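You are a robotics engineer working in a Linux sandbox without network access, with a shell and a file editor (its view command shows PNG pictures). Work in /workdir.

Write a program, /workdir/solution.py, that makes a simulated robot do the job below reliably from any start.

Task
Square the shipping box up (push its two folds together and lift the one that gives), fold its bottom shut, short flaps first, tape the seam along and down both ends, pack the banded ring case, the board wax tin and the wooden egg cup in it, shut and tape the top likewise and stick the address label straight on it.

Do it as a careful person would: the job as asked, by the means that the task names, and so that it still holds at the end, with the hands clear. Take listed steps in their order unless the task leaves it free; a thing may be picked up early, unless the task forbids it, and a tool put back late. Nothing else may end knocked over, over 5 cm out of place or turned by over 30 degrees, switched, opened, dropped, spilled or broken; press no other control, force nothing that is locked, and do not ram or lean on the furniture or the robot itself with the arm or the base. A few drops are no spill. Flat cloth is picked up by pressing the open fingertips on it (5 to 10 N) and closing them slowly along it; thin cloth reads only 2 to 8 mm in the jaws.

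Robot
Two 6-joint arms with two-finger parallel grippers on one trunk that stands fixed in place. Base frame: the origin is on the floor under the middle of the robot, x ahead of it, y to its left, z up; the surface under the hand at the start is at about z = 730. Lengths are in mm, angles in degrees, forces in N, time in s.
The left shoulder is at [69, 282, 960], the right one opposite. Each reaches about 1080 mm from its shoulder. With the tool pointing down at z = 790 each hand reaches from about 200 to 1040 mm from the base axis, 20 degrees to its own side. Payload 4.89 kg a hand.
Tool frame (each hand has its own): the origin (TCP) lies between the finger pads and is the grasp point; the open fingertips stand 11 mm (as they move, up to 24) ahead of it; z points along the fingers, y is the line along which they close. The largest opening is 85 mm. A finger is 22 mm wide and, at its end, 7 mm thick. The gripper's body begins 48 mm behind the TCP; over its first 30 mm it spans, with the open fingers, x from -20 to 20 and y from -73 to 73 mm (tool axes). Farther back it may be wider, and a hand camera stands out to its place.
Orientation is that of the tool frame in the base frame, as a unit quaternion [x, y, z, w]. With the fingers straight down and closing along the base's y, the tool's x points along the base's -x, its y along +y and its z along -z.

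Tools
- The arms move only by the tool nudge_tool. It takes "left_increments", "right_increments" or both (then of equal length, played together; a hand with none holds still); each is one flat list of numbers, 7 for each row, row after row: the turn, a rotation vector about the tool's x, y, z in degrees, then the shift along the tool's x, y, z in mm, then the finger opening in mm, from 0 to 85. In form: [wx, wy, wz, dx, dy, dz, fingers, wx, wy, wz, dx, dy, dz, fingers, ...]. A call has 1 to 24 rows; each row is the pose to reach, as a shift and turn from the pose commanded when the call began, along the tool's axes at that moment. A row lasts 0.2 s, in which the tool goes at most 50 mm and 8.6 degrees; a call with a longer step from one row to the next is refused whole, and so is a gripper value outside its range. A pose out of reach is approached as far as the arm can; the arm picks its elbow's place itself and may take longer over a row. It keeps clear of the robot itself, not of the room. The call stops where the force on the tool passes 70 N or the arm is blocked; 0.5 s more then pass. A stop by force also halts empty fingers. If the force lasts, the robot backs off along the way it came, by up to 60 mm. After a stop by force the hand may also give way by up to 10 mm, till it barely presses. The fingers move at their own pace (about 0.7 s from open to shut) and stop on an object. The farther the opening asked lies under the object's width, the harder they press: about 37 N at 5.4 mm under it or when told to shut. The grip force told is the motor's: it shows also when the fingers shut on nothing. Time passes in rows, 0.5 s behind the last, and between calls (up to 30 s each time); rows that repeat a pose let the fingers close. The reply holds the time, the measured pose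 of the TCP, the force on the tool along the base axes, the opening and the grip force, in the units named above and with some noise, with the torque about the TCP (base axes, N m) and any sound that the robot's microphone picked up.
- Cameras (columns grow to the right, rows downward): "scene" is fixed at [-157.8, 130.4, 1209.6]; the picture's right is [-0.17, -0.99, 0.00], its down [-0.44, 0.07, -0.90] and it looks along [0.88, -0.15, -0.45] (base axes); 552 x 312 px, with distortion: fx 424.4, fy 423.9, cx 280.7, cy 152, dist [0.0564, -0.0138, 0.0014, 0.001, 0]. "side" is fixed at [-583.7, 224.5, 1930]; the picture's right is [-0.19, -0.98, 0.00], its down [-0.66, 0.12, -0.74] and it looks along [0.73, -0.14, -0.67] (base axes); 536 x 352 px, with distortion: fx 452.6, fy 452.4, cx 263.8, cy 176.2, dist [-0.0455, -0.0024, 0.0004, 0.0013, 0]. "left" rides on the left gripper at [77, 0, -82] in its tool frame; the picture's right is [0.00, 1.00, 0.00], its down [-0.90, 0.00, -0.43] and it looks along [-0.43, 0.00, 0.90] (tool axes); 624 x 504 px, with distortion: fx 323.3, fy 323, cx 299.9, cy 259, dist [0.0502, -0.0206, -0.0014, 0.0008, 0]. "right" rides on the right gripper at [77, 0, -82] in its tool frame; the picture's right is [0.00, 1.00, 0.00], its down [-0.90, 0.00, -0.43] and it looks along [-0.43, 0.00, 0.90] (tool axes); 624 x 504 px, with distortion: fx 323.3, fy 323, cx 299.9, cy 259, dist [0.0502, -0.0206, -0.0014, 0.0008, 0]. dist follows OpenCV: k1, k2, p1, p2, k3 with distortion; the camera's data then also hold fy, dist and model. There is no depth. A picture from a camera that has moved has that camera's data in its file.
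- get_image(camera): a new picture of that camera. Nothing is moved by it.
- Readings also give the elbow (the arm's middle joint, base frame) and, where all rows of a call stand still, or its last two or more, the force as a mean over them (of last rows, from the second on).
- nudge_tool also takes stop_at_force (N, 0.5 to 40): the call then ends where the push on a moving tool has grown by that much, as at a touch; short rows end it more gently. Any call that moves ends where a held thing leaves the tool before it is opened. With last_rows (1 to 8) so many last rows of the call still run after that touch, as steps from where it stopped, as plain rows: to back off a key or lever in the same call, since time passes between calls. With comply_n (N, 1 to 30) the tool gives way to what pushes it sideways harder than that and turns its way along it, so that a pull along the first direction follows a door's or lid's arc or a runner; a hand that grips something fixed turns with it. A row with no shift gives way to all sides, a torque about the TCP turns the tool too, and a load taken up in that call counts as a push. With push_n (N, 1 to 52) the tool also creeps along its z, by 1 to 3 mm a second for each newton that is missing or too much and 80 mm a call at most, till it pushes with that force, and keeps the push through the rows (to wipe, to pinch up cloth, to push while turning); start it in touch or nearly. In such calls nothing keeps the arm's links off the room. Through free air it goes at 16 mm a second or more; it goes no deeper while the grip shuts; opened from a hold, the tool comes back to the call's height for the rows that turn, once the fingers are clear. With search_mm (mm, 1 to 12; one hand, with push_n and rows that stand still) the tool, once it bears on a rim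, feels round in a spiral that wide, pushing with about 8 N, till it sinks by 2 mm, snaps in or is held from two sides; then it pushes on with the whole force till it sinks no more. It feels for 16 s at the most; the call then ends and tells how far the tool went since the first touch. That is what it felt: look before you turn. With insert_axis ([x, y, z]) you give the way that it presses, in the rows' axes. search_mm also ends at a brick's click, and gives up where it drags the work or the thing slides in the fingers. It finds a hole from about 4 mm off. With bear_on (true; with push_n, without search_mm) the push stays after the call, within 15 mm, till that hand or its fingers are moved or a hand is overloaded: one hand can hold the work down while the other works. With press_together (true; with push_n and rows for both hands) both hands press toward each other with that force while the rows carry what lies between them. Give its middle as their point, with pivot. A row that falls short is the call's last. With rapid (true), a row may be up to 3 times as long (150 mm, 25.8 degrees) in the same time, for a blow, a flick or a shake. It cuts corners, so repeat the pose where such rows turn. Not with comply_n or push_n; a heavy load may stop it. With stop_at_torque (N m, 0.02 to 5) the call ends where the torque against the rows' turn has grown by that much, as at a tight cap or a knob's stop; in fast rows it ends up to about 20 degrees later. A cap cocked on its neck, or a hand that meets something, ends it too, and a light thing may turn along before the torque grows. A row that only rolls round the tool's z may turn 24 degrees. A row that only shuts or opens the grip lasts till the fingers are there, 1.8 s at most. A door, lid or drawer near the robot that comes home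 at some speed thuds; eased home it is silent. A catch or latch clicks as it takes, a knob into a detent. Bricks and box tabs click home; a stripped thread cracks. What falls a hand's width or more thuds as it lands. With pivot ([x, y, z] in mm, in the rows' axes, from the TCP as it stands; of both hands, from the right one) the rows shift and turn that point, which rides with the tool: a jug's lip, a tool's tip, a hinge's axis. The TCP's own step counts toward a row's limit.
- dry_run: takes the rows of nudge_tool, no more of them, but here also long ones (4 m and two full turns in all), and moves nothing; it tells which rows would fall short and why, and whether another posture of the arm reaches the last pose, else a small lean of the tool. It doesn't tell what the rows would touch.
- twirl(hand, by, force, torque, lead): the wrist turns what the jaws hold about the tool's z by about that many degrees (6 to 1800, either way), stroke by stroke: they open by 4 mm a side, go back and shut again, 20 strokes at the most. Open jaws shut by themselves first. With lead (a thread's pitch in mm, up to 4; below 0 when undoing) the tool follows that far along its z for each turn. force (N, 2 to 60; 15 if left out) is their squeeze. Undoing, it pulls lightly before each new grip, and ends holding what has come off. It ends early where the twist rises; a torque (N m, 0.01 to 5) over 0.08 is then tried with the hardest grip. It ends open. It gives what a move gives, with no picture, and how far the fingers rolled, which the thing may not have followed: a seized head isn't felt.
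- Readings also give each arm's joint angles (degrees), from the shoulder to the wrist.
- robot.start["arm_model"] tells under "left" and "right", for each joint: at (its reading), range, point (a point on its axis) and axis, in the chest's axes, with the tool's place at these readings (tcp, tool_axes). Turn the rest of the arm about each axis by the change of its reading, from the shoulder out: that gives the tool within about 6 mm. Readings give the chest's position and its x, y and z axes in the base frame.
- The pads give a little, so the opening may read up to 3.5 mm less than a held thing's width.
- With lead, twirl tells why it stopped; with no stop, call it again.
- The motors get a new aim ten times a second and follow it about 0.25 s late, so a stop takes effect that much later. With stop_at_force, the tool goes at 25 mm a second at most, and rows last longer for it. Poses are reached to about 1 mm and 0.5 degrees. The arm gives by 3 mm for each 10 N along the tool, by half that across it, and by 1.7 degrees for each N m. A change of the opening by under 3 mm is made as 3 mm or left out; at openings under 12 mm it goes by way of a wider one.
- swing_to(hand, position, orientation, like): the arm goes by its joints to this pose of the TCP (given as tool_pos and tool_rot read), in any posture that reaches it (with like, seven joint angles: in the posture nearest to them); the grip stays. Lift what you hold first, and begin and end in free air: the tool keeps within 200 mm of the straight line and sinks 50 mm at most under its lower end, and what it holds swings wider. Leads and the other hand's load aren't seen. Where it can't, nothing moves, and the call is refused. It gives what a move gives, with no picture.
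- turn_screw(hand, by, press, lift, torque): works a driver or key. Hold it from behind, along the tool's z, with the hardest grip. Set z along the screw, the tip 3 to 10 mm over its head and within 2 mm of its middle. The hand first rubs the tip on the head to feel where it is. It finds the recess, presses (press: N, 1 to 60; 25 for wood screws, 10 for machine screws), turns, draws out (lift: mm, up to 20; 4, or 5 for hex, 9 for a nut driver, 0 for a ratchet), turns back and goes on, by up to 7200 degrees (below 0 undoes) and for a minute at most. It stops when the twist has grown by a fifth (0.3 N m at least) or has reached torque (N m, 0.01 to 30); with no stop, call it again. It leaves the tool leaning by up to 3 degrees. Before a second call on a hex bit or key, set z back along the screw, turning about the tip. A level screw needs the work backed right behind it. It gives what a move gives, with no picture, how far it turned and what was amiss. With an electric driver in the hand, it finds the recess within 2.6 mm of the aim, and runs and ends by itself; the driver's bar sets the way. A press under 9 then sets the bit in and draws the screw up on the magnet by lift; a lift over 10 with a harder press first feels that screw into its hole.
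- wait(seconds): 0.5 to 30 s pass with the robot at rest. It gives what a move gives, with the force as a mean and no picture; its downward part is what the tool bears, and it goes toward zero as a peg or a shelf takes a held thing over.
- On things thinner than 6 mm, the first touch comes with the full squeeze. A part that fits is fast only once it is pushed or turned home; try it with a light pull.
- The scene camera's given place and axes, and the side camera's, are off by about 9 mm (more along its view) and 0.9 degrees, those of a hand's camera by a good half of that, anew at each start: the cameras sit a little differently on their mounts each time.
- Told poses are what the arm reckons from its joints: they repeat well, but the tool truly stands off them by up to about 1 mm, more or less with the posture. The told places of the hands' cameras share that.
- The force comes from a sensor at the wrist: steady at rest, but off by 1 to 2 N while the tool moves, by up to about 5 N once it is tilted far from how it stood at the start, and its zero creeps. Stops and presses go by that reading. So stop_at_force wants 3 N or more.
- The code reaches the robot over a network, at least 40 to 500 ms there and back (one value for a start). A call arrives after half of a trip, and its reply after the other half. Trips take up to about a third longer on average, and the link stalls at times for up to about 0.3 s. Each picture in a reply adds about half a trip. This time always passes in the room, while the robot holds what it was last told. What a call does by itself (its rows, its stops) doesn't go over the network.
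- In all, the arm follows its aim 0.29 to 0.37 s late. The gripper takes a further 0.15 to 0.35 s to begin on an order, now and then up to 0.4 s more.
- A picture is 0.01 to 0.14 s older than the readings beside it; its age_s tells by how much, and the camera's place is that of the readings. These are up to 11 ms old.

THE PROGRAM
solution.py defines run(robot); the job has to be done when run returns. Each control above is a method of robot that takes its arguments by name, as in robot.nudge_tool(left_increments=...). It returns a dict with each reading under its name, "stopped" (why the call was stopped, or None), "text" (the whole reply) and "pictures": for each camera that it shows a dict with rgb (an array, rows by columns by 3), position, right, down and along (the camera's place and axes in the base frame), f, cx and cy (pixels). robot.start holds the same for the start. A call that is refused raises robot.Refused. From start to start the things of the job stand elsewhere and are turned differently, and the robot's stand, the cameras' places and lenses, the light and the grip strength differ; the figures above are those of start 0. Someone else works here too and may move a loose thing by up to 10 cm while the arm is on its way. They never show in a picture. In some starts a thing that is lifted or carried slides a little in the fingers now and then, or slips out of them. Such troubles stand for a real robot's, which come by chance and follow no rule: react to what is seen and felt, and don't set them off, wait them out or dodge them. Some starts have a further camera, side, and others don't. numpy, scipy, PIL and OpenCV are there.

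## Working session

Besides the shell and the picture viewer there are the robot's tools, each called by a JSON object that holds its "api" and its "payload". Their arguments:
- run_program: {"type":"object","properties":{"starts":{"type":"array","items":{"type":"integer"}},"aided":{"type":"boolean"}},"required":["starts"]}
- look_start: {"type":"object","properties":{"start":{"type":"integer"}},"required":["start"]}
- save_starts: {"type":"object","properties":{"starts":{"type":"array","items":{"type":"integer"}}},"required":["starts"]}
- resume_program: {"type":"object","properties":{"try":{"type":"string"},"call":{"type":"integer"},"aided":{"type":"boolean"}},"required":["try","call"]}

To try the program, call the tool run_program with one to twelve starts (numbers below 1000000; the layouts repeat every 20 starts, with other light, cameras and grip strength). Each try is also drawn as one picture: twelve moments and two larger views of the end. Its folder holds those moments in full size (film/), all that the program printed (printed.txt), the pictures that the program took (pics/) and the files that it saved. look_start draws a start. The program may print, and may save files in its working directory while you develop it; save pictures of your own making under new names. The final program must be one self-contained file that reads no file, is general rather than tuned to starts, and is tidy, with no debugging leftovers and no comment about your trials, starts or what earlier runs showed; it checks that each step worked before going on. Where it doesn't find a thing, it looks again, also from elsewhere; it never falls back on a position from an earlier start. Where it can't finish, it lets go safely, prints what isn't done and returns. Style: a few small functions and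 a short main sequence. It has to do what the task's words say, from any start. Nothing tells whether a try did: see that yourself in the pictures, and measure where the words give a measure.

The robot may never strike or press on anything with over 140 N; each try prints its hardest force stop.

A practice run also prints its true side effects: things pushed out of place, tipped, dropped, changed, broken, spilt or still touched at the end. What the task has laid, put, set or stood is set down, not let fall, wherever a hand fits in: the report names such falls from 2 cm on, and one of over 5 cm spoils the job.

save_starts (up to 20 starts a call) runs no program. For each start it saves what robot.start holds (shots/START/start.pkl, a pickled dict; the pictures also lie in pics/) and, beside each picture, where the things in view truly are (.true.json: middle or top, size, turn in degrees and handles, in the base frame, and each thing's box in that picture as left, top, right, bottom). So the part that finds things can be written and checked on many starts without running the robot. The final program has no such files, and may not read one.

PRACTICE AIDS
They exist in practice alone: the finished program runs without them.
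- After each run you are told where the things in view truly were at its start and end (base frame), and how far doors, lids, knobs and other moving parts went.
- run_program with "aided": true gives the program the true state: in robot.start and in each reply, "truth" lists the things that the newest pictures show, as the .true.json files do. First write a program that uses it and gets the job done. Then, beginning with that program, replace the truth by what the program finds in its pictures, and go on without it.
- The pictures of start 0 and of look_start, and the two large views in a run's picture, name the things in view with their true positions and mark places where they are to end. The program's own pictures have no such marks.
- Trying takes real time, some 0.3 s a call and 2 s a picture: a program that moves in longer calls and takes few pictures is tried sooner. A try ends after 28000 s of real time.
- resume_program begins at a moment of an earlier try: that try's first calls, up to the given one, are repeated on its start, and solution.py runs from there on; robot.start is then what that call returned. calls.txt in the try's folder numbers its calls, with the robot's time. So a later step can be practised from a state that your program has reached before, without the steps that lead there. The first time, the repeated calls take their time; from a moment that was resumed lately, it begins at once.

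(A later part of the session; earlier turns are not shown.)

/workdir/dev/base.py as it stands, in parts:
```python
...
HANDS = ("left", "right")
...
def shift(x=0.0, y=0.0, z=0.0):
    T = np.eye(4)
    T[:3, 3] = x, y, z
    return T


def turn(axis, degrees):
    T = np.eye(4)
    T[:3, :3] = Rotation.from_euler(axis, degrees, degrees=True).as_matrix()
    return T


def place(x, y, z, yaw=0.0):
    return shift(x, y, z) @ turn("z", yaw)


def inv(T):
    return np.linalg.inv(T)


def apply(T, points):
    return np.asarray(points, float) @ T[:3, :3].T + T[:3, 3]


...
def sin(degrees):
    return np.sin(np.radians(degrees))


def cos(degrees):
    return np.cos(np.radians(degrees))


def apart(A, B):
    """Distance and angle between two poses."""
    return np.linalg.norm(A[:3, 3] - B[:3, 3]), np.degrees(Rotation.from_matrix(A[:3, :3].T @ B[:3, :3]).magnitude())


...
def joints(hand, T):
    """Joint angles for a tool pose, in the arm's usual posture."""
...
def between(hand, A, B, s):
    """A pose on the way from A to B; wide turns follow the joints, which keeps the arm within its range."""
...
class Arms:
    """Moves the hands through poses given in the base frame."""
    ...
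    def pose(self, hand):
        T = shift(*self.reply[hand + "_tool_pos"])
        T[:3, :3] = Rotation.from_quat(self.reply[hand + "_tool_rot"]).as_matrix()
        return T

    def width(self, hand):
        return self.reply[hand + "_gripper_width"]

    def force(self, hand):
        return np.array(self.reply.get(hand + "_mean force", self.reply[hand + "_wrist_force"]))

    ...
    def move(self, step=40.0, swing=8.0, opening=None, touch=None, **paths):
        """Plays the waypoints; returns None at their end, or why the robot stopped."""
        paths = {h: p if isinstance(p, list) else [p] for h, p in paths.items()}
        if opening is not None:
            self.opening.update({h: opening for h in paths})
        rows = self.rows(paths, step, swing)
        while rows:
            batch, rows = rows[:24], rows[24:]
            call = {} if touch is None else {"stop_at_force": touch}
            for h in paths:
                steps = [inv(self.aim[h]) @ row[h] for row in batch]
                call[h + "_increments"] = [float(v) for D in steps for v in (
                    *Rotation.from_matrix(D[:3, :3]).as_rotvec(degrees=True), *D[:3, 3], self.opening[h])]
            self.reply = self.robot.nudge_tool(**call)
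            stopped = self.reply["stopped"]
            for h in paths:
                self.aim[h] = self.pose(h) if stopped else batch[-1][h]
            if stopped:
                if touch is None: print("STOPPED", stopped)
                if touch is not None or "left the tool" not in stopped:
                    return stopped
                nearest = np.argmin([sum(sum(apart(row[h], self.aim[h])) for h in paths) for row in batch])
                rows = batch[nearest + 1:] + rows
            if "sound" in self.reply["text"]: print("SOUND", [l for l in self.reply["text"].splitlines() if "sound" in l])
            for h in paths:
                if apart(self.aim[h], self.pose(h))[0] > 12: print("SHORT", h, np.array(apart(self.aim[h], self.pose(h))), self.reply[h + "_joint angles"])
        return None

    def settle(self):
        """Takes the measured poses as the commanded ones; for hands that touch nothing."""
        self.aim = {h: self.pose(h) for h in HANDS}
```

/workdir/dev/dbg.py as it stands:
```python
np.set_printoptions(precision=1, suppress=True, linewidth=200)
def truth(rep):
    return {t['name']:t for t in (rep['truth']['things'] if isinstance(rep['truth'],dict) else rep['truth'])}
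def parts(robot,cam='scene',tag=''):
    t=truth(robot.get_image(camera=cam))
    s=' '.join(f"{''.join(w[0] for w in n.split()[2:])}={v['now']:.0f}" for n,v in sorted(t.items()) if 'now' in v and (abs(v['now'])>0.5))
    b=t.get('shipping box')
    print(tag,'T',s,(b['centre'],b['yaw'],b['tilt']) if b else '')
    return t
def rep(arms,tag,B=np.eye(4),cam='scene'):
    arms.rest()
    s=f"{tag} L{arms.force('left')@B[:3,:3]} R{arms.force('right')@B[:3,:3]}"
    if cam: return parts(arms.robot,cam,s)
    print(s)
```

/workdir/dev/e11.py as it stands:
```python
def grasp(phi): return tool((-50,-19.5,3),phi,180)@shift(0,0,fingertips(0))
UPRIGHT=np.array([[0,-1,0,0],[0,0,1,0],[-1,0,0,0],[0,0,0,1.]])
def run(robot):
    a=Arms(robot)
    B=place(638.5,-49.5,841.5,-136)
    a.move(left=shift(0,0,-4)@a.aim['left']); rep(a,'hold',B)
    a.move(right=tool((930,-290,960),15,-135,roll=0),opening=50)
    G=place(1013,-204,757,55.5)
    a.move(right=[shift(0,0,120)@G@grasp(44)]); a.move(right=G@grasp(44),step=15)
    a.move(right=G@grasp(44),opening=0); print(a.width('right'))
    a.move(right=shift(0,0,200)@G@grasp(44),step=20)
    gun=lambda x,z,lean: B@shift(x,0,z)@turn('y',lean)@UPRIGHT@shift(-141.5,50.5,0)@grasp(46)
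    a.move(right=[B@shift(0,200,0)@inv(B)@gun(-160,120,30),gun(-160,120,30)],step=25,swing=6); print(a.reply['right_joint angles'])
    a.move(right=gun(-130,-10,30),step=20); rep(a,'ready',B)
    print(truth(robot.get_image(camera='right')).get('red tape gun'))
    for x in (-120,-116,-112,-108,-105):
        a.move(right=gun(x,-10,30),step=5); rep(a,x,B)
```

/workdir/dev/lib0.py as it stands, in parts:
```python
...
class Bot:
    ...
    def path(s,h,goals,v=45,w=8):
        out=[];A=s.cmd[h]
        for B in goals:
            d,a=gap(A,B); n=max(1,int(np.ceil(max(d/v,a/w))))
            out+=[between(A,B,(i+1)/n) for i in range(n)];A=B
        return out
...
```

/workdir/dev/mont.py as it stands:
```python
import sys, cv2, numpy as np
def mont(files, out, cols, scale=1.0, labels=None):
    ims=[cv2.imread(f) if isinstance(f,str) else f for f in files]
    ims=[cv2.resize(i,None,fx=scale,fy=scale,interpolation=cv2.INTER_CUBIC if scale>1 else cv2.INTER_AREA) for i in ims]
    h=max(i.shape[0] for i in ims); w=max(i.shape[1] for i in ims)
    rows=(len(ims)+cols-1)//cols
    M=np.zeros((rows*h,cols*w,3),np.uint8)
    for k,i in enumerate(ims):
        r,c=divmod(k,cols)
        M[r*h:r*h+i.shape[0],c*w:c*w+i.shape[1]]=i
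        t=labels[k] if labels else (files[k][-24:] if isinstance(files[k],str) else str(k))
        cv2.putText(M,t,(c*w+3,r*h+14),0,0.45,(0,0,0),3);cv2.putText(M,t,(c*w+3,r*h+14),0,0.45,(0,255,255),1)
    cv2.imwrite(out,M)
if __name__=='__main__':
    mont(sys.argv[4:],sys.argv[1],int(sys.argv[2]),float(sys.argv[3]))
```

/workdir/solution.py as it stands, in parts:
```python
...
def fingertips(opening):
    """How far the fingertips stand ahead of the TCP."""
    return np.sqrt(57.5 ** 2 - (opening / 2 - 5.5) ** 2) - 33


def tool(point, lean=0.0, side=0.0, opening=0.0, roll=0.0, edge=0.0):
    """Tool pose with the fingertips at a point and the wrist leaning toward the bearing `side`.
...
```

```bash
cd /workdir && python3 - <<'EOF'
s=open('dev/base.py').read()
s=s.replace("""                if apart(self.aim[h], self.pose(h))[0] > 12: print("SHORT", h, np.array(apart(self.aim[h], self.pose(h))), self.reply[h + "_joint angles"])
""","""                if apart(self.aim[h], self.pose(h))[0] > 5 + np.linalg.norm(self.force(h)) * 0.6:
                    print("SHORT", h, np.array(apart(self.aim[h], self.pose(h))), self.reply[h + "_joint angles"], self.reply["text"][:300])
                    self.aim[h] = self.pose(h)
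""")
open('dev/base.py','w').write(s)
s=open('dev/e11.py').read()
s=s.replace("[B@shift(0,200,0)@inv(B)@gun(-160,120,30),gun(-160,120,30)]","[B@shift(0,160,0)@inv(B)@gun(-100,10,45),gun(-150,10,35)]").replace("shift(0,0,200)@G@grasp(44)","shift(0,0,150)@G@grasp(44),shift(-100,-60,230)@G@grasp(44)]").replace("a.move(right=shift(0,0,150)@G","a.move(right=[shift(0,0,150)@G")
open('dev/e11.py','w').write(s)
EOF
cat dev/base.py dev/dbg.py dev/e11.py > solution.py; python3 -c "
from solution import *
B=place(638.5,-49.5,841.5,-136);G=place(1013,-204,757,55.5)
gun=lambda x,z,lean: B@shift(x,0,z)@turn('y',lean)@UPRIGHT@shift(-141.5,50.5,0)@grasp(46)
A=shift(-100,-60,230)@G@grasp(44); C=B@shift(0,160,0)@inv(B)@gun(-100,10,45)
for T in (A,C,gun(-150,10,35)): print(joints('right',T))
for s in np.linspace(0,1,6):
    T=between('right',A,C,s); print(joints('right',T),apply(inv(B)@T@inv(grasp(46)),[[141.5,-50.5,0],[36,8,0]]).ravel())
"
```

```text
[-13.   40.9  71.7 132.1  49.7 -61.3]
[-7.8 34.4 76.  86.  34.   6. ]
[  7.5  32.6  77.6 102.3  36.5  35. ]
[-13.   40.9  71.7 132.1  49.7 -61.3] [-197.   366.3  138.8  -82.   330.   142.5]
[-12.   39.1  72.  121.9  46.6 -47.9] [-194.8  343.4  124.5  -86.9  296.5  151.3]
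[-10.9  37.7  72.6 112.2  43.4 -34.4] [-184.5  313.6   99.2  -88.5  264.5  153.2]
[ -9.9  36.4  73.5 103.   40.3 -20.9] [-165.1  273.6   67.5  -86.   232.1  148.5]
[-8.9 35.3 74.6 94.3 37.1 -7.5] [-136.6  222.2   35.5  -78.8  197.6  138.6]
[-7.8 34.4 76.  86.  34.   6. ] [-100.   160.    10.   -66.8  160.   126. ]
```

{"api": "resume_program", "payload": {"try": "runs/016_start7", "call": 195, "aided": true}}

```text
start 7: the program ran to its end; ended at 270 s after 29 calls; force stops 0; side effects: parcel back bottom is still touched; parcel front bottom is still touched; parcel gun is still touched; picture: runs/020_start7/film.png
truly, at the start (base frame, mm): shipping box middle [640.0, 17.0, 732.0], turned -60.0 degrees; banded ring case middle [872.0, -371.0, 748.0], turned -71.0 degrees; shipping box inside top [606.0, -3.0, 798.0], turned -60.0 degrees; board wax tin middle [480.0, 115.0, 744.0], turned 84.0 degrees; wooden egg cup middle [539.0, 216.0, 750.0], turned 129.0 degrees; address label middle [680.0, 264.0, 805.0], turned -22.0 degrees; label feeder middle [681.0, 267.0, 767.0], turned -22.0 degrees; shipping box back bottom flap middle [637.0, -135.0, 740.0], turned to 0.0 degrees (shut 90.0, open 0.0); shipping box right bottom flap middle [656.0, -159.0, 734.0], turned to -0.0 degrees (shut 90.0, open 0.0); shipping box left wall middle [625.0, 43.0, 738.0], turned to 2.0 degrees (shut 90.0, open 0.0); shipping box left bottom flap middle [560.0, 5.0, 738.0], turned to 0.0 degrees (shut 90.0, open 0.0); shipping box left top flap middle [690.0, 81.0, 738.0], turned to 0.0 degrees (shut 90.0, open 0.0); shipping box back wall middle [705.0, -95.0, 740.0], turned to 178.0 degrees (shut 90.0, open 0.0); shipping box right wall middle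 [721.0, -122.0, 734.0], turned to 2.0 degrees (shut 90.0, open 0.0); shipping box front bottom flap middle [572.0, -23.0, 732.0], turned to 0.0 degrees (shut 90.0, open 0.0); shipping box front top flap middle [708.0, 57.0, 732.0], turned to 0.0 degrees (shut 90.0, open 0.0)
truly, at the end (base frame, mm): shipping box middle [594.0, -2.0, 841.0], turned -136.0 degrees; banded ring case middle [872.0, -371.0, 748.0], turned -71.0 degrees; shipping box inside top [641.0, -50.0, 881.0], turned -136.0 degrees; board wax tin middle [480.0, 115.0, 744.0], turned 84.0 degrees; wooden egg cup middle [539.0, 216.0, 750.0], turned 129.0 degrees; address label middle [680.0, 264.0, 805.0], turned -22.0 degrees; shipping box right bottom flap middle [594.0, -98.0, 883.0], turned to 90.0 degrees (shut 90.0, open 0.0); shipping box back bottom flap middle [660.0, -79.0, 887.0], turned to 90.4 degrees (shut 90.0, open 0.0); shipping box front bottom flap middle [618.0, -26.0, 887.0], turned to 90.4 degrees (shut 90.0, open 0.0); red tape gun middle [702.0, 3.0, 987.0], turned 33.0 degrees; shipping box right wall middle [569.0, -120.0, 841.0], turned to 87.1 degrees (shut 90.0, open 0.0); shipping box back wall middle [683.0, -103.0, 841.0], turned to 92.9 degrees (shut 90.0, open 0.0); shipping box left bottom flap middle [683.0, -7.0, 883.0], turned to 90.0 degrees (shut 90.0, open 0.0); shipping box right top flap middle [569.0, -120.0, 766.0], turned to -0.0 degrees (shut 90.0, open 0.0); shipping box left wall middle [708.0, 15.0, 841.0], turned to 87.1 degrees (shut 90.0, open 0.0); shipping box back top flap middle [682.0, -101.0, 763.0], turned to 2.6 degrees (shut 90.0, open 0.0)
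truly, parts that move: shipping box back bottom flap turns from 90 (shut) to 0 (open) degrees: 0 at the start, 0 to 90.4 on the way, 90.4 at the end; shipping box right bottom flap turns from 90 (shut) to 0 (open) degrees: -0 at the start, -0 to 93.5 on the way, 90 at the end; shipping box left wall turns from 90 (shut) to 0 (open) degrees: 2 at the start, 2 to 87.1 on the way, 87.1 at the end; shipping box left bottom flap turns from 90 (shut) to 0 (open) degrees: 0 at the start, 0 to 90 on the way, 90 at the end; shipping box left top flap turns from 90 (shut) to 0 (open) degrees: 0 at the start, 0 to 1.4 on the way, 1.4 at the end; shipping box back wall turns from 90 (shut) to 0 (open) degrees: 178 at the start, 92.9 to 178 on the way, 92.9 at the end; shipping box right wall turns from 90 (shut) to 0 (open) degrees: 2 at the start, 2 to 87.1 on the way, 87.1 at the end; shipping box front bottom flap turns from 90 (shut) to 0 (open) degrees: 0 at the start, 0 to 90.4 on the way, 90.4 at the end
hold L[ 3.  -0.5 16.9] R[ 0.9  0.7 -1.6] T bbf=90 btf=2 bw=93 fbf=90 lbf=90 ltf=1 lw=87 rbf=93 rw=87 ([595.0, 0.0, 841.0], -136.0, 90)
21.8
[7.6, 32.7, 0.0, 77.7, 102.8, 36.5, 35.3]
ready L[ 2.6 -0.3 16.6] R[ 0.4  2.5 -4.2] T bbf=90 btf=2 bw=93 fbf=90 lbf=90 lw=87 rbf=91 rw=87 ([595.0, 0.0, 841.0], -136.0, 90)
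{'name': 'red tape gun', 'centre': [716.0, 15.0, 980.0], 'size': [307.0, 125.0, 58.0], 'yaw': 32.0, 'tilt': 85, 'foot_top_z': [814.0, 1147.0], 'handles': [[665.0, -21.0, 1053.0]]}
-120 L[ 3.1 -0.4 16.7] R[-6.8  2.8 -3.9] T bbf=90 btf=2 bw=93 fbf=90 lbf=90 lw=87 rbf=91 rw=87 ([595.0, 0.0, 841.0], -136.0, 90)
-116 L[ 4.9 -0.6 16.8] R[-9.7  2.4 -4.1] T bbf=90 btf=2 bw=93 fbf=90 lbf=90 lw=87 rbf=91 rw=87 ([595.0, -1.0, 842.0], -136.0, 90)
-112 L[ 5.4 -0.1 16.5] R[-11.3   2.   -3.9] T bbf=90 btf=2 bw=93 fbf=90 lbf=90 lw=87 rbf=90 rw=87 ([594.0, -1.0, 842.0], -136.0, 90)
-108 L[ 6.7  0.7 16.4] R[-13.2   1.3  -3.2] T bbf=90 btf=3 bw=93 fbf=90 lbf=90 lw=87 rbf=90 rw=87 ([595.0, -2.0, 842.0], -136.0, 90)
-105 L[ 7.2  1.4 15.9] R[-12.6   0.7  -2. ] T bbf=90 btf=3 bw=93 fbf=90 lbf=90 lw=87 rbf=90 rw=87 ([594.0, -2.0, 841.0], -136.0, 90)
```

View /workdir/runs/020_start7/film.png

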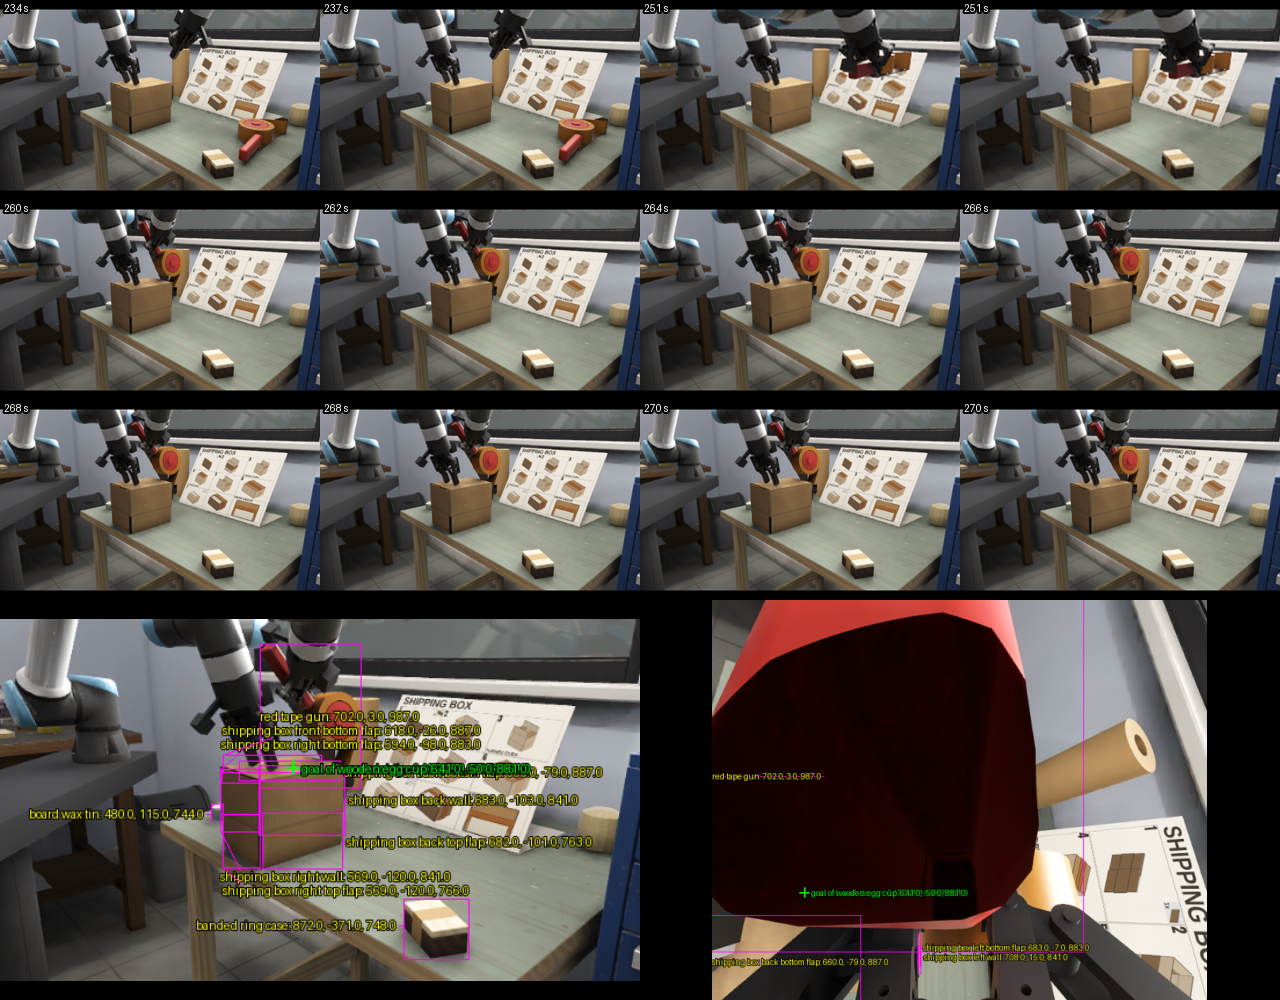

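```bash
cd /workdir && ls runs/011_start12/pics/*left.png runs/010_start12/pics/*left.png; set -- runs/011_start12/pics/*left.png; python3 dev/mont.py tmp/a.png 2 1.2 $1 $3 $7 ${10}
```

```text
runs/010_start12/pics/000_left.png
runs/010_start12/pics/044_left.png
runs/010_start12/pics/048_left.png
runs/010_start12/pics/052_left.png
runs/010_start12/pics/058_left.png
runs/010_start12/pics/061_left.png
runs/010_start12/pics/065_left.png
runs/010_start12/pics/068_left.png
runs/010_start12/pics/071_left.png
runs/010_start12/pics/075_left.png
runs/010_start12/pics/079_left.png
runs/010_start12/pics/082_left.png
runs/010_start12/pics/086_left.png
runs/011_start12/pics/000_left.png
runs/011_start12/pics/029_left.png
runs/011_start12/pics/033_left.png
runs/011_start12/pics/037_left.png
runs/011_start12/pics/043_left.png
runs/011_start12/pics/046_left.png
runs/011_start12/pics/050_left.png
runs/011_start12/pics/053_left.png
runs/011_start12/pics/056_left.png
runs/011_start12/pics/060_left.png
runs/011_start12/pics/064_left.png
runs/011_start12/pics/067_left.png
runs/011_start12/pics/071_left.png
```

View /workdir/tmp/a.png

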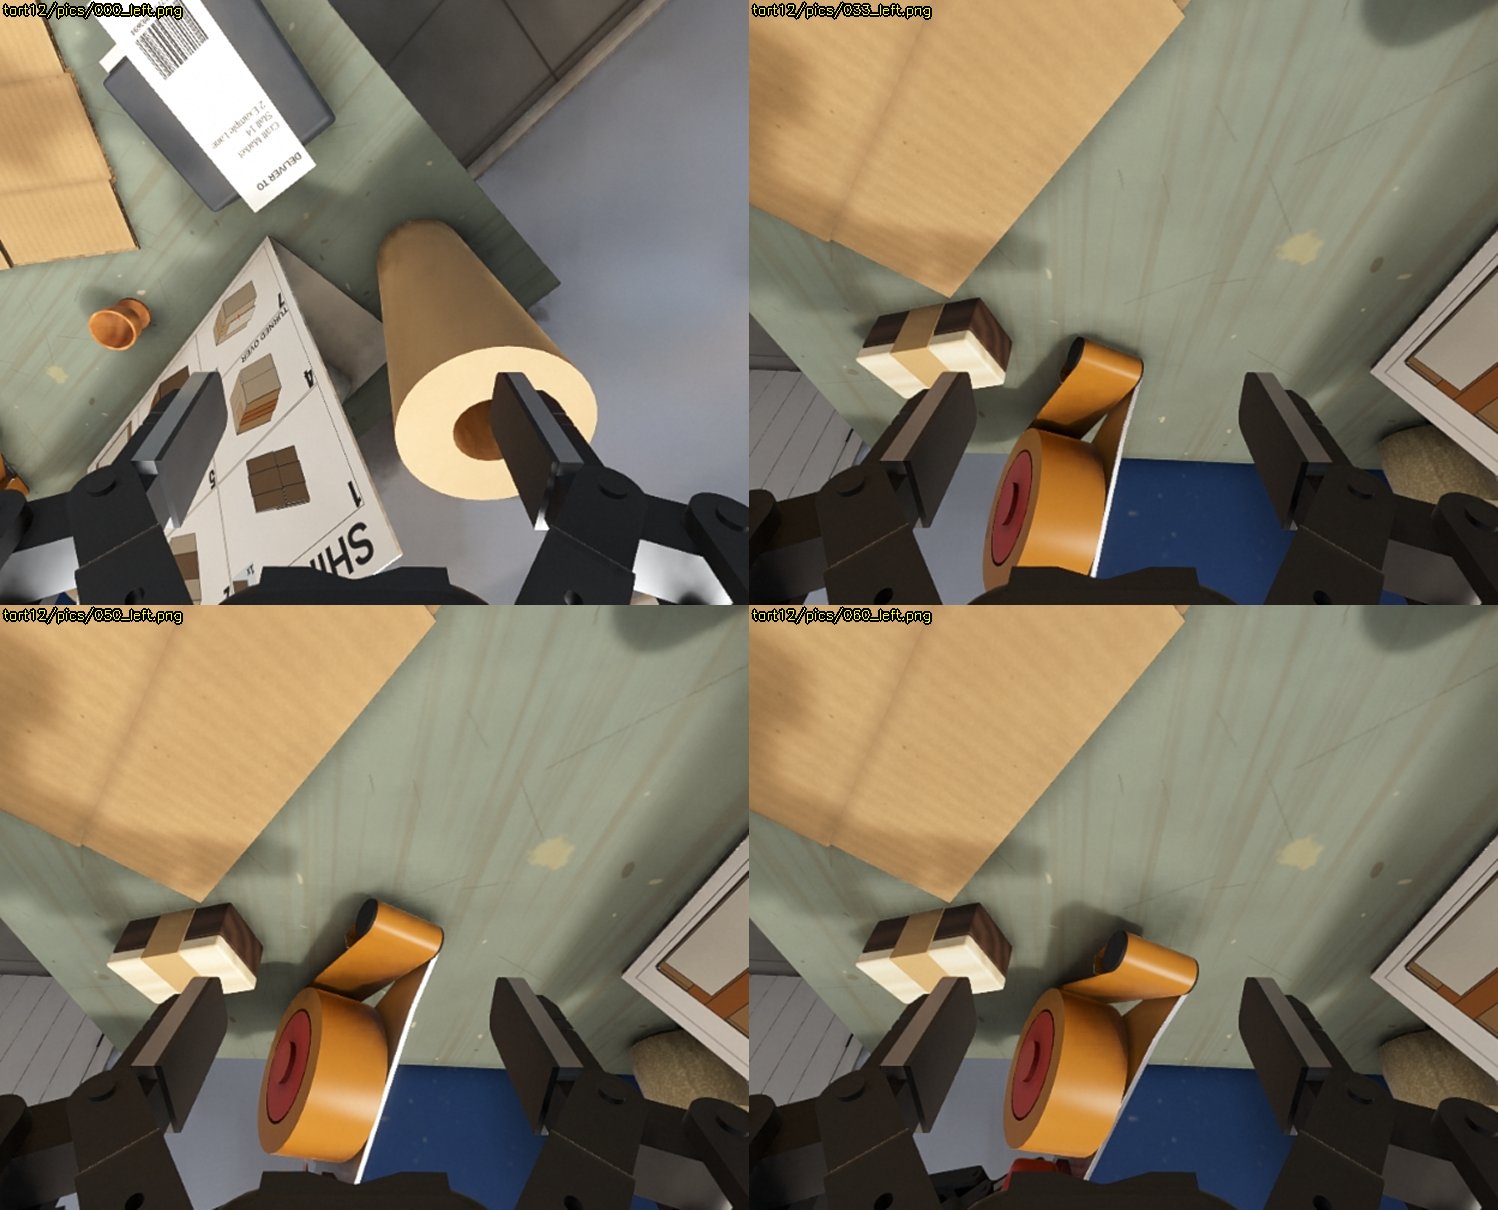

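```bash
cd /workdir && cat > tmp/scan.py <<'EOF'
import sys; sys.path.insert(0,'/workdir')
from solution import *
def grasp(phi): return tool((-50,-19.5,3),phi,180,roll=180)@shift(0,0,fingertips(0))
for roll in ((689,293),(760,293),(725,399),(796,399),(796,470),(866,399)):
  for e1,yaw in ((170,135),(170,150),(250,135)):
    out=[]
    for zc in (841.5,779):
      B=place(*roll,zc,-45)@shift(e1,-465,0)@turn('z',yaw+45)
      gun=lambda x,z,lean: B@shift(x,0,z)@turn('y',lean)@UPRIGHT@shift(-141.5,50.5,0)@grasp(46)
      out+=[joints('right',gun(*p)) for p in ((-125,-10,-20),(-125,-10,0),(-110,60,0),(-110,60,30),(0,60,45),(110,60,60),(110,-10,60),(110,-10,75),(110,-10,30))]
    Q=np.array(out)
    L=[joints('left',T)[2].round() for T in (B@tool((0,-52,110),25,-90,85),B@tool((0,-32,210),5,-90,85))]
    R=[joints('right',T)[2].round() for T in (B@tool((-125,0,150),30,180),B@tool((-125,0,62),26,180))]
    print(roll,e1,yaw,'q1',Q[:,0].max().round(),'q2',Q[:,1].max().round(),'q3',Q[:,2].min().round(),Q[:,2].max().round(),'q4',Q[:,3].min().round(),Q[:,3].max().round(),'q5',Q[:,4].min().round(),Q[:,4].max().round(),'q6',Q[:,5].min().round(),Q[:,5].max().round(),L,R)
EOF
python3 tmp/scan.py | sed 's/np.float64//g'
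```

```text
(689, 293) 170 135 q1 76.0 q2 55.0 q3 117.0 143.0 q4 129.0 226.0 q5 43.0 162.0 q6 -57.0 -19.0 [(82.0), (73.0)] [(94.0), (102.0)]
(689, 293) 170 150 q1 77.0 q2 58.0 q3 103.0 155.0 q4 114.0 259.0 q5 43.0 150.0 q6 -70.0 -37.0 [(91.0), (76.0)] [(84.0), (93.0)]
(689, 293) 250 135 q1 66.0 q2 56.0 q3 106.0 147.0 q4 122.0 246.0 q5 43.0 154.0 q6 -62.0 -29.0 [(63.0), (53.0)] [(84.0), (93.0)]
(760, 293) 170 135 q1 67.0 q2 57.0 q3 106.0 138.0 q4 130.0 237.0 q5 43.0 155.0 q6 -55.0 -25.0 [(69.0), (62.0)] [(81.0), (89.0)]
(760, 293) 170 150 q1 65.0 q2 58.0 q3 91.0 149.0 q4 112.0 264.0 q5 43.0 139.0 q6 -68.0 -42.0 [(80.0), (65.0)] [(69.0), (79.0)]
(760, 293) 250 135 q1 57.0 q2 57.0 q3 94.0 140.0 q4 122.0 249.0 q5 43.0 146.0 q6 -63.0 -34.0 [(47.0), (36.0)] [(69.0), (78.0)]
(725, 399) 170 135 q1 75.0 q2 59.0 q3 102.0 129.0 q4 144.0 214.0 q5 45.0 162.0 q6 -45.0 -15.0 [(88.0), (83.0)] [(84.0), (92.0)]
(725, 399) 170 150 q1 76.0 q2 57.0 q3 97.0 137.0 q4 126.0 244.0 q5 43.0 149.0 q6 -61.0 -30.0 [(97.0), (86.0)] [(72.0), (80.0)]
(725, 399) 250 135 q1 67.0 q2 58.0 q3 103.0 129.0 q4 136.0 230.0 q5 44.0 155.0 q6 -55.0 -23.0 [(72.0), (66.0)] [(75.0), (83.0)]
(796, 399) 170 135 q1 68.0 q2 61.0 q3 98.0 120.0 q4 142.0 221.0 q5 45.0 156.0 q6 -55.0 -20.0 [(75.0), (72.0)] [(70.0), (78.0)]
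(796, 399) 170 150 q1 67.0 q2 58.0 q3 84.0 132.0 q4 122.0 247.0 q5 43.0 140.0 q6 -66.0 -35.0 [(85.0), (75.0)] [(54.0), (65.0)]
(796, 399) 250 135 q1 60.0 q2 60.0 q3 90.0 123.0 q4 133.0 232.0 q5 44.0 148.0 q6 -62.0 -27.0 [(56.0), (51.0)] [(58.0), (68.0)]
(796, 470) 170 135 q1 71.0 q2 64.0 q3 85.0 113.0 q4 148.0 210.0 q5 48.0 158.0 q6 -52.0 -16.0 [(82.0), (80.0)] [(65.0), (73.0)]
(796, 470) 170 150 q1 70.0 q2 60.0 q3 82.0 122.0 q4 129.0 236.0 q5 44.0 144.0 q6 -65.0 -31.0 [(91.0), (83.0)] [(47.0), (58.0)]
(796, 470) 250 135 q1 64.0 q2 63.0 q3 89.0 113.0 q4 140.0 221.0 q5 46.0 152.0 q6 -59.0 -23.0 [(65.0), (63.0)] [(55.0), (64.0)]
(866, 399) 170 135 q1 62.0 q2 62.0 q3 87.0 114.0 q4 138.0 224.0 q5 46.0 150.0 q6 -60.0 -24.0 [(60.0), (58.0)] [(52.0), (61.0)]
(866, 399) 170 150 q1 59.0 q2 58.0 q3 69.0 125.0 q4 116.0 247.0 q5 43.0 133.0 q6 -69.0 -39.0 [(71.0), (62.0)] [(29.0), (44.0)]
(866, 399) 250 135 q1 54.0 q2 61.0 q3 75.0 116.0 q4 129.0 232.0 q5 44.0 142.0 q6 -65.0 -30.0 [(33.0), (30.0)] [(34.0), (48.0)]
```

```bash
cd /workdir && cat > dev/steps.py <<'EOF'
def sides(B):
    s=B[1,0]>0
    return {h:(0 if s==(h=='left') else 180) for h in HANDS}
def clamp(B, lean, gap, opening=50):
    return {h:B@turn('x',lean)@turn('z',s)@tool((98.5+gap,0,0),26,0,opening,edge=-11) for h,s in sides(B).items()}
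def flap_point(hinge, angle, r, off):
    return np.array(hinge)+r*np.array([-sin(angle),cos(angle)])+off*np.array([cos(angle),sin(angle)])
def folder(B, angle, r=42, off=0, lean=35):
    p=flap_point((97,42),angle,r,off+1.5+11*abs(cos(angle+lean)))
    return {h:B@turn('z',s)@tool((p[0],0,p[1]),lean) for h,s in sides(B).items()}
def seq(*L): return {h:[l[h] for l in L] for h in HANDS}
def up(c,z): return {h:shift(0,0,z)@T for h,T in c.items()}
def grasp(phi): return tool((-50,-19.5,3),phi,180,roll=180)@shift(0,0,fingertips(0))
UPRIGHT=np.array([[0,-1,0,0],[0,0,1,0],[-1,0,0,0],[0,0,0,1.]])
def shut(a,B):
    a.move(opening=0,**seq(up(folder(B,0,off=25),0)))
    a.move(step=8,**seq(*[folder(B,t) for t in list(range(0,129,8))+list(range(110,29,-20))],folder(B,0,off=25))); rep(a,'short',B)
    a.move(opening=50,**clamp(B,0,25))
    a.move(step=6,**clamp(B,0,-2)); rep(a,'clamp',B)
    a.move(step=10,**clamp(B,0,25))
    a.move(**up(clamp(B,0,25),160)); a.settle()
    def rf(t,dz=0):
        lean=np.interp(t,[0,50],[12,35])
        p=flap_point((67,45.5),t,np.interp(t,[0,20,55,90],[65,65,64,48]),1.5+11*max(0,-cos(t+lean)))
        return B@tool((-45,p[0],p[1]+dz),lean,90)
    hold=lambda z: B@tool((0,-32,z),5,-90,85)
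    a.move(right=[rf(0,40),rf(0,10)],opening=0)
    a.move(right=rf(0,-10),step=2,touch=4); rep(a,'edge',B); print(inv(B)@a.pose('right')@shift(0,0,fingertips(0))[:,3])
    a.move(right=shift(0,0,-3)@a.aim['right']); rep(a,'pinned',B)
    a.move(left=[hold(170)],opening=85)
    a.move(left=hold(80),step=20)
    a.move(left=hold(18),step=8); rep(a,'held',B)
    last=0
    for top in (20,45,65):
        a.move(step=6,right=[rf(t,np.interp(t,[0,30],[-4,-2.5])) for t in range(last,top+1,5)]); rep(a,top,B); last=top
    a.move(step=6,right=[rf(t,np.interp(t,[65,90],[-2.5,-7])) for t in range(last,91,5)]); rep(a,90,B)
    a.move(left=hold(150),step=15); rep(a,'left up',B)
    def lf(t,off=0,dz=0):
        p=flap_point((67,45.5),t,40,off+1.5)
        return B@tool((45,-p[0]+25,p[1]+dz),15,0,50,edge=11)
    a.move(left=[shift(0,0,70)@lf(0,15)],opening=50)
    a.move(left=lf(0,15),step=15)
    a.move(step=6,left=[lf(t) for t in range(0,91,5)]+[lf(90,dz=-10)]); rep(a,'both',B)
    a.move(right=[shift(0,0,15)@a.aim['right'],B@shift(-60,100,100)@inv(B)@a.aim['right']],step=15); rep(a,'right off',B)
EOF
cat > dev/e12.py <<'EOF'
def run(robot):
    a=Arms(robot)
    B=place(652,-80,841.5,-90)
    a.move(opening=50,**seq(up(clamp(B,0,30),150),clamp(B,0,30)))
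    a.move(step=6,**clamp(B,0,-2))
    hold={h:inv(B)@a.aim[h] for h in HANDS}
    W=place(641,-82,841.5,-45)
    a.move(step=15,swing=6,**{h:[P@hold[h] for P in [shift(0,0,15)@B,shift(0,0,15)@W,W]] for h in HANDS}); rep(a,'set',W)
    B=W@turn('z',180)
    a.move(step=5,**clamp(B,0,30))
    shut(a,B)
    G=place(1013,-204,757,55.5)
    a.move(right=[shift(-100,-60,230)@G@grasp(44),shift(0,0,120)@G@grasp(44)],opening=50); a.move(right=G@grasp(44),step=15)
    a.move(right=G@grasp(44),opening=0); print(a.width('right'))
    a.move(right=[shift(0,0,150)@G@grasp(44),shift(-100,-60,230)@G@grasp(44)],step=20)
    gun=lambda x,z,lean: B@shift(x,0,z)@turn('y',lean)@UPRIGHT@shift(-141.5,50.5,0)@grasp(46)
    a.move(right=gun(-200,60,-10),step=25,swing=6); print(a.reply['right_joint angles'])
    a.move(right=gun(-130,-10,-10),step=20); rep(a,'ready',B)
    print(truth(robot.get_image(camera='right')).get('red tape gun'))
EOF
cat dev/base.py dev/dbg.py dev/steps.py dev/e12.py > solution.py; python3 -c "
from solution import *
B=place(641,-82,841.5,135);G=place(1013,-204,757,55.5)
gun=lambda x,z,lean: B@shift(x,0,z)@turn('y',lean)@UPRIGHT@shift(-141.5,50.5,0)@grasp(46)
A=shift(-100,-60,230)@G@grasp(44); C=gun(-200,60,-10)
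for s in np.linspace(0,1,6):
    T=between('right',A,C,s); print(joints('right',T),apply(inv(B)@T@inv(grasp(46)),[[141.5,-50.5,0],[36,8,0]]).ravel())
"
```

```text
[-13.   40.9  71.7 132.1  49.7 118.7] [-344.9 -211.8  138.8 -306.6  -97.4  142.5]
[-12.6  38.   73.7 131.7  49.8  86.2] [-254.3 -191.9  157.  -267.2  -72.4  146.4]
[-12.1  35.1  75.7 131.3  49.8  53.8] [-183.  -145.2  145.5 -246.1  -42.5  141.8]
[-11.7  32.2  77.7 131.   49.8  21.3] [-148.7  -86.1  114.5 -244.7  -16.3  136.6]
[-11.2  29.3  79.7 130.6  49.8 -11.1] [-157.2  -32.3   80.3 -257.9   -1.   138.9]
[-10.8  26.4  81.7 130.2  49.9 -43.6] [-200.    -0.    60.  -275.9   -0.   153.7]
```

{"api": "resume_program", "payload": {"try": "runs/012_start7", "call": 112, "aided": true}}

```text
start 7: the program ran to its end; ended at 237 s after 63 calls; force stops 0; side effects: parcel back bottom is still touched; parcel front bottom is still touched; parcel gun is still touched; picture: runs/021_start7/film.png
truly, at the start (base frame, mm): shipping box middle [640.0, 17.0, 732.0], turned -60.0 degrees; banded ring case middle [872.0, -371.0, 748.0], turned -71.0 degrees; shipping box inside top [606.0, -3.0, 798.0], turned -60.0 degrees; board wax tin middle [480.0, 115.0, 744.0], turned 84.0 degrees; wooden egg cup middle [539.0, 216.0, 750.0], turned 129.0 degrees; address label middle [680.0, 264.0, 805.0], turned -22.0 degrees; label feeder middle [681.0, 267.0, 767.0], turned -22.0 degrees; shipping box back bottom flap middle [637.0, -135.0, 740.0], turned to 0.0 degrees (shut 90.0, open 0.0); shipping box right bottom flap middle [656.0, -159.0, 734.0], turned to -0.0 degrees (shut 90.0, open 0.0); shipping box left wall middle [625.0, 43.0, 738.0], turned to 2.0 degrees (shut 90.0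, open 0.0); shipping box left bottom flap middle [560.0, 5.0, 738.0], turned to 0.0 degrees (shut 90.0, open 0.0); shipping box left top flap middle [690.0, 81.0, 738.0], turned to 0.0 degrees (shut 90.0, open 0.0); shipping box back wall middle [705.0, -95.0, 740.0], turned to 178.0 degrees (shut 90.0, open 0.0); shipping box right wall middle [721.0, -122.0, 734.0], turned to 2.0 degrees (shut 90.0, open 0.0); shipping box front bottom flap middle [572.0, -23.0, 732.0], turned to 0.0 degrees (shut 90.0, open 0.0); shipping box front top flap middle [708.0, 57.0, 732.0], turned to 0.0 degrees (shut 90.0, open 0.0)
truly, at the end (base frame, mm): shipping box middle [594.0, -129.0, 841.0], turned -45.0 degrees; banded ring case middle [872.0, -371.0, 748.0], turned -71.0 degrees; shipping box inside top [641.0, -82.0, 881.0], turned -45.0 degrees; board wax tin middle [480.0, 115.0, 744.0], turned 84.0 degrees; wooden egg cup middle [539.0, 216.0, 750.0], turned 129.0 degrees; address label middle [680.0, 264.0, 805.0], turned -22.0 degrees; shipping box left bottom flap middle [597.0, -40.0, 883.0], turned to 90.0 degrees (shut 90.0, open 0.0); shipping box front bottom flap middle [617.0, -105.0, 887.0], turned to 90.4 degrees (shut 90.0, open 0.0); shipping box back bottom flap middle [669.0, -63.0, 887.0], turned to 90.4 degrees (shut 90.0, open 0.0); red tape gun middle [779.0, -231.0, 963.0], turned 147.0 degrees; shipping box left wall middle [575.0, -15.0, 841.0], turned to 87.0 degrees (shut 90.0, open 0.0); shipping box back wall middle [693.0, -39.0, 841.0], turned to 93.0 degrees (shut 90.0, open 0.0); shipping box right bottom flap middle [689.0, -128.0, 883.0], turned to 90.0 degrees (shut 90.0, open 0.0); shipping box left top flap middle [576.0, -16.0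, 767.0], turned to 1.4 degrees (shut 90.0, open 0.0); shipping box right wall middle [712.0, -153.0, 841.0], turned to 87.0 degrees (shut 90.0, open 0.0); shipping box front top flap middle [594.0, -128.0, 763.0], turned to 1.7 degrees (shut 90.0, open 0.0)
truly, parts that move: shipping box back bottom flap turns from 90 (shut) to 0 (open) degrees: 0 at the start, -1.5 to 90.4 on the way, 90.4 at the end; shipping box right bottom flap turns from 90 (shut) to 0 (open) degrees: -0 at the start, -0 to 112.3 on the way, 90 at the end; shipping box left wall turns from 90 (shut) to 0 (open) degrees: 2 at the start, 2 to 90 on the way, 87 at the end; shipping box left bottom flap turns from 90 (shut) to 0 (open) degrees: 0 at the start, 0 to 119 on the way, 90 at the end; shipping box left top flap turns from 90 (shut) to 0 (open) degrees: 0 at the start, 0 to 1.4 on the way, 1.4 at the end; shipping box back wall turns from 90 (shut) to 0 (open) degrees: 178 at the start, 90 to 178 on the way, 93 at the end; shipping box right wall turns from 90 (shut) to 0 (open) degrees: 2 at the start, 2 to 90 on the way, 87 at the end; shipping box front bottom flap turns from 90 (shut) to 0 (open) degrees: 0 at the start, -1.3 to 91.2 on the way, 90.4 at the end
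set L[-6.7 -0.4  1.3] R[ 7.5 -0.4 -0.8] T bbf=1 bw=90 ftf=1 lbf=1 ltf=1 lw=90 rbf=1 rw=90 ([594.0, -129.0, 842.0], -45.0, 90)
short L[ 1.2  0.6 -0.1] R[-0.4  1.1 -1.4] T bbf=-2 bw=93 fbf=-1 lbf=60 ltf=1 lw=87 rbf=60 rw=87 ([593.0, -127.0, 841.0], -45.0, 90)
clamp L[ 8.3  0.7 -0.7] R[-7.6  0.1 -1.8] T bbf=-2 bw=90 fbf=-1 ftf=1 lbf=60 ltf=1 lw=90 rbf=60 rw=90 ([595.0, -129.0, 842.0], -45.0, 90)
edge L[ 1.1  0.2 -0.3] R[-0.7 -0.2  0.5] T bbf=-2 bw=94 fbf=-1 ftf=1 lbf=60 ltf=1 lw=86 rbf=60 rw=86 ([593.0, -127.0, 841.0], -44.0, 90)
[-44.4  67.7 111.6   1. ]
pinned L[ 1.1  0.2 -0.3] R[-0.1  0.7  5.6] T bbf=-2 bw=94 fbf=-1 ftf=1 lbf=60 ltf=1 lw=86 rbf=60 rw=86 ([593.0, -127.0, 841.0], -44.0, 90)
held L[0.3 0.2 4.9] R[-2.4  0.2  5.3] T bbf=-2 bw=93 fbf=-1 ftf=1 lbf=117 ltf=1 lw=87 rbf=111 rw=87 ([595.0, -128.0, 841.0], -46.0, 90)
20 L[ 0.2 -2.6  4.6] R[-3.1  2.9 10.5] T bbf=-2 btf=1 bw=93 fbf=17 lbf=118 ltf=1 lw=87 rbf=112 rw=87 ([595.0, -127.0, 841.0], -46.0, 90)
45 L[ 0.1 -1.1  4.3] R[-2.2  1.   6.8] T bbf=-2 btf=1 bw=93 fbf=43 lbf=118 ltf=1 lw=87 rbf=112 rw=87 ([595.0, -127.0, 841.0], -46.0, 90)
65 L[ 0.1 -0.5  4.1] R[-1.6  0.2  7.4] T bbf=-2 bw=93 fbf=63 ftf=1 lbf=119 ltf=1 lw=87 rbf=112 rw=87 ([595.0, -127.0, 841.0], -46.0, 90)
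90 L[-0.   2.3  4. ] R[-2.2 -3.9 13.3] T bbf=-2 btf=-1 bw=93 fbf=91 ftf=2 lbf=119 ltf=1 lw=87 rbf=112 rw=87 ([594.0, -129.0, 841.0], -46.0, 90)
left up L[-0.   0.1 -0.2] R[-1.8 -1.1 14.6] T bbf=-2 btf=-1 bw=93 fbf=91 ftf=3 lbf=99 lw=87 rbf=99 rw=87 ([593.0, -129.0, 841.0], -46.0, 90)
both L[ 3.   0.3 16.1] R[-1.9  0.2 14.6] T bbf=90 bw=93 fbf=90 ftf=3 lbf=92 ltf=1 lw=87 rbf=92 rw=87 ([592.0, -130.0, 841.0], -45.0, 90)
right off L[ 3.5  0.4 16. ] R[-1.7 -0.1  0.4] T bbf=90 bw=93 fbf=90 ftf=2 lbf=92 ltf=1 lw=87 rbf=92 rw=87 ([593.0, -129.0, 841.0], -45.0, 90)
22.6
[-10.9, 26.5, 0.0, 81.7, 129.7, 49.7, -43.5]
ready L[ 3.   0.3 16.1] R[-2.9  1.  -3.6] T bbf=90 bw=93 fbf=90 ftf=2 lbf=90 ltf=1 lw=87 rbf=90 rw=87 ([594.0, -129.0, 841.0], -45.0, 90)
{'name': 'red tape gun', 'centre': [779.0, -231.0, 963.0], 'size': [307.0, 125.0, 58.0], 'yaw': 147.0, 'tilt': 88, 'foot_top_z': [800.0, 1126.0], 'handles': [[782.0, -228.0, 1058.0]]}
```

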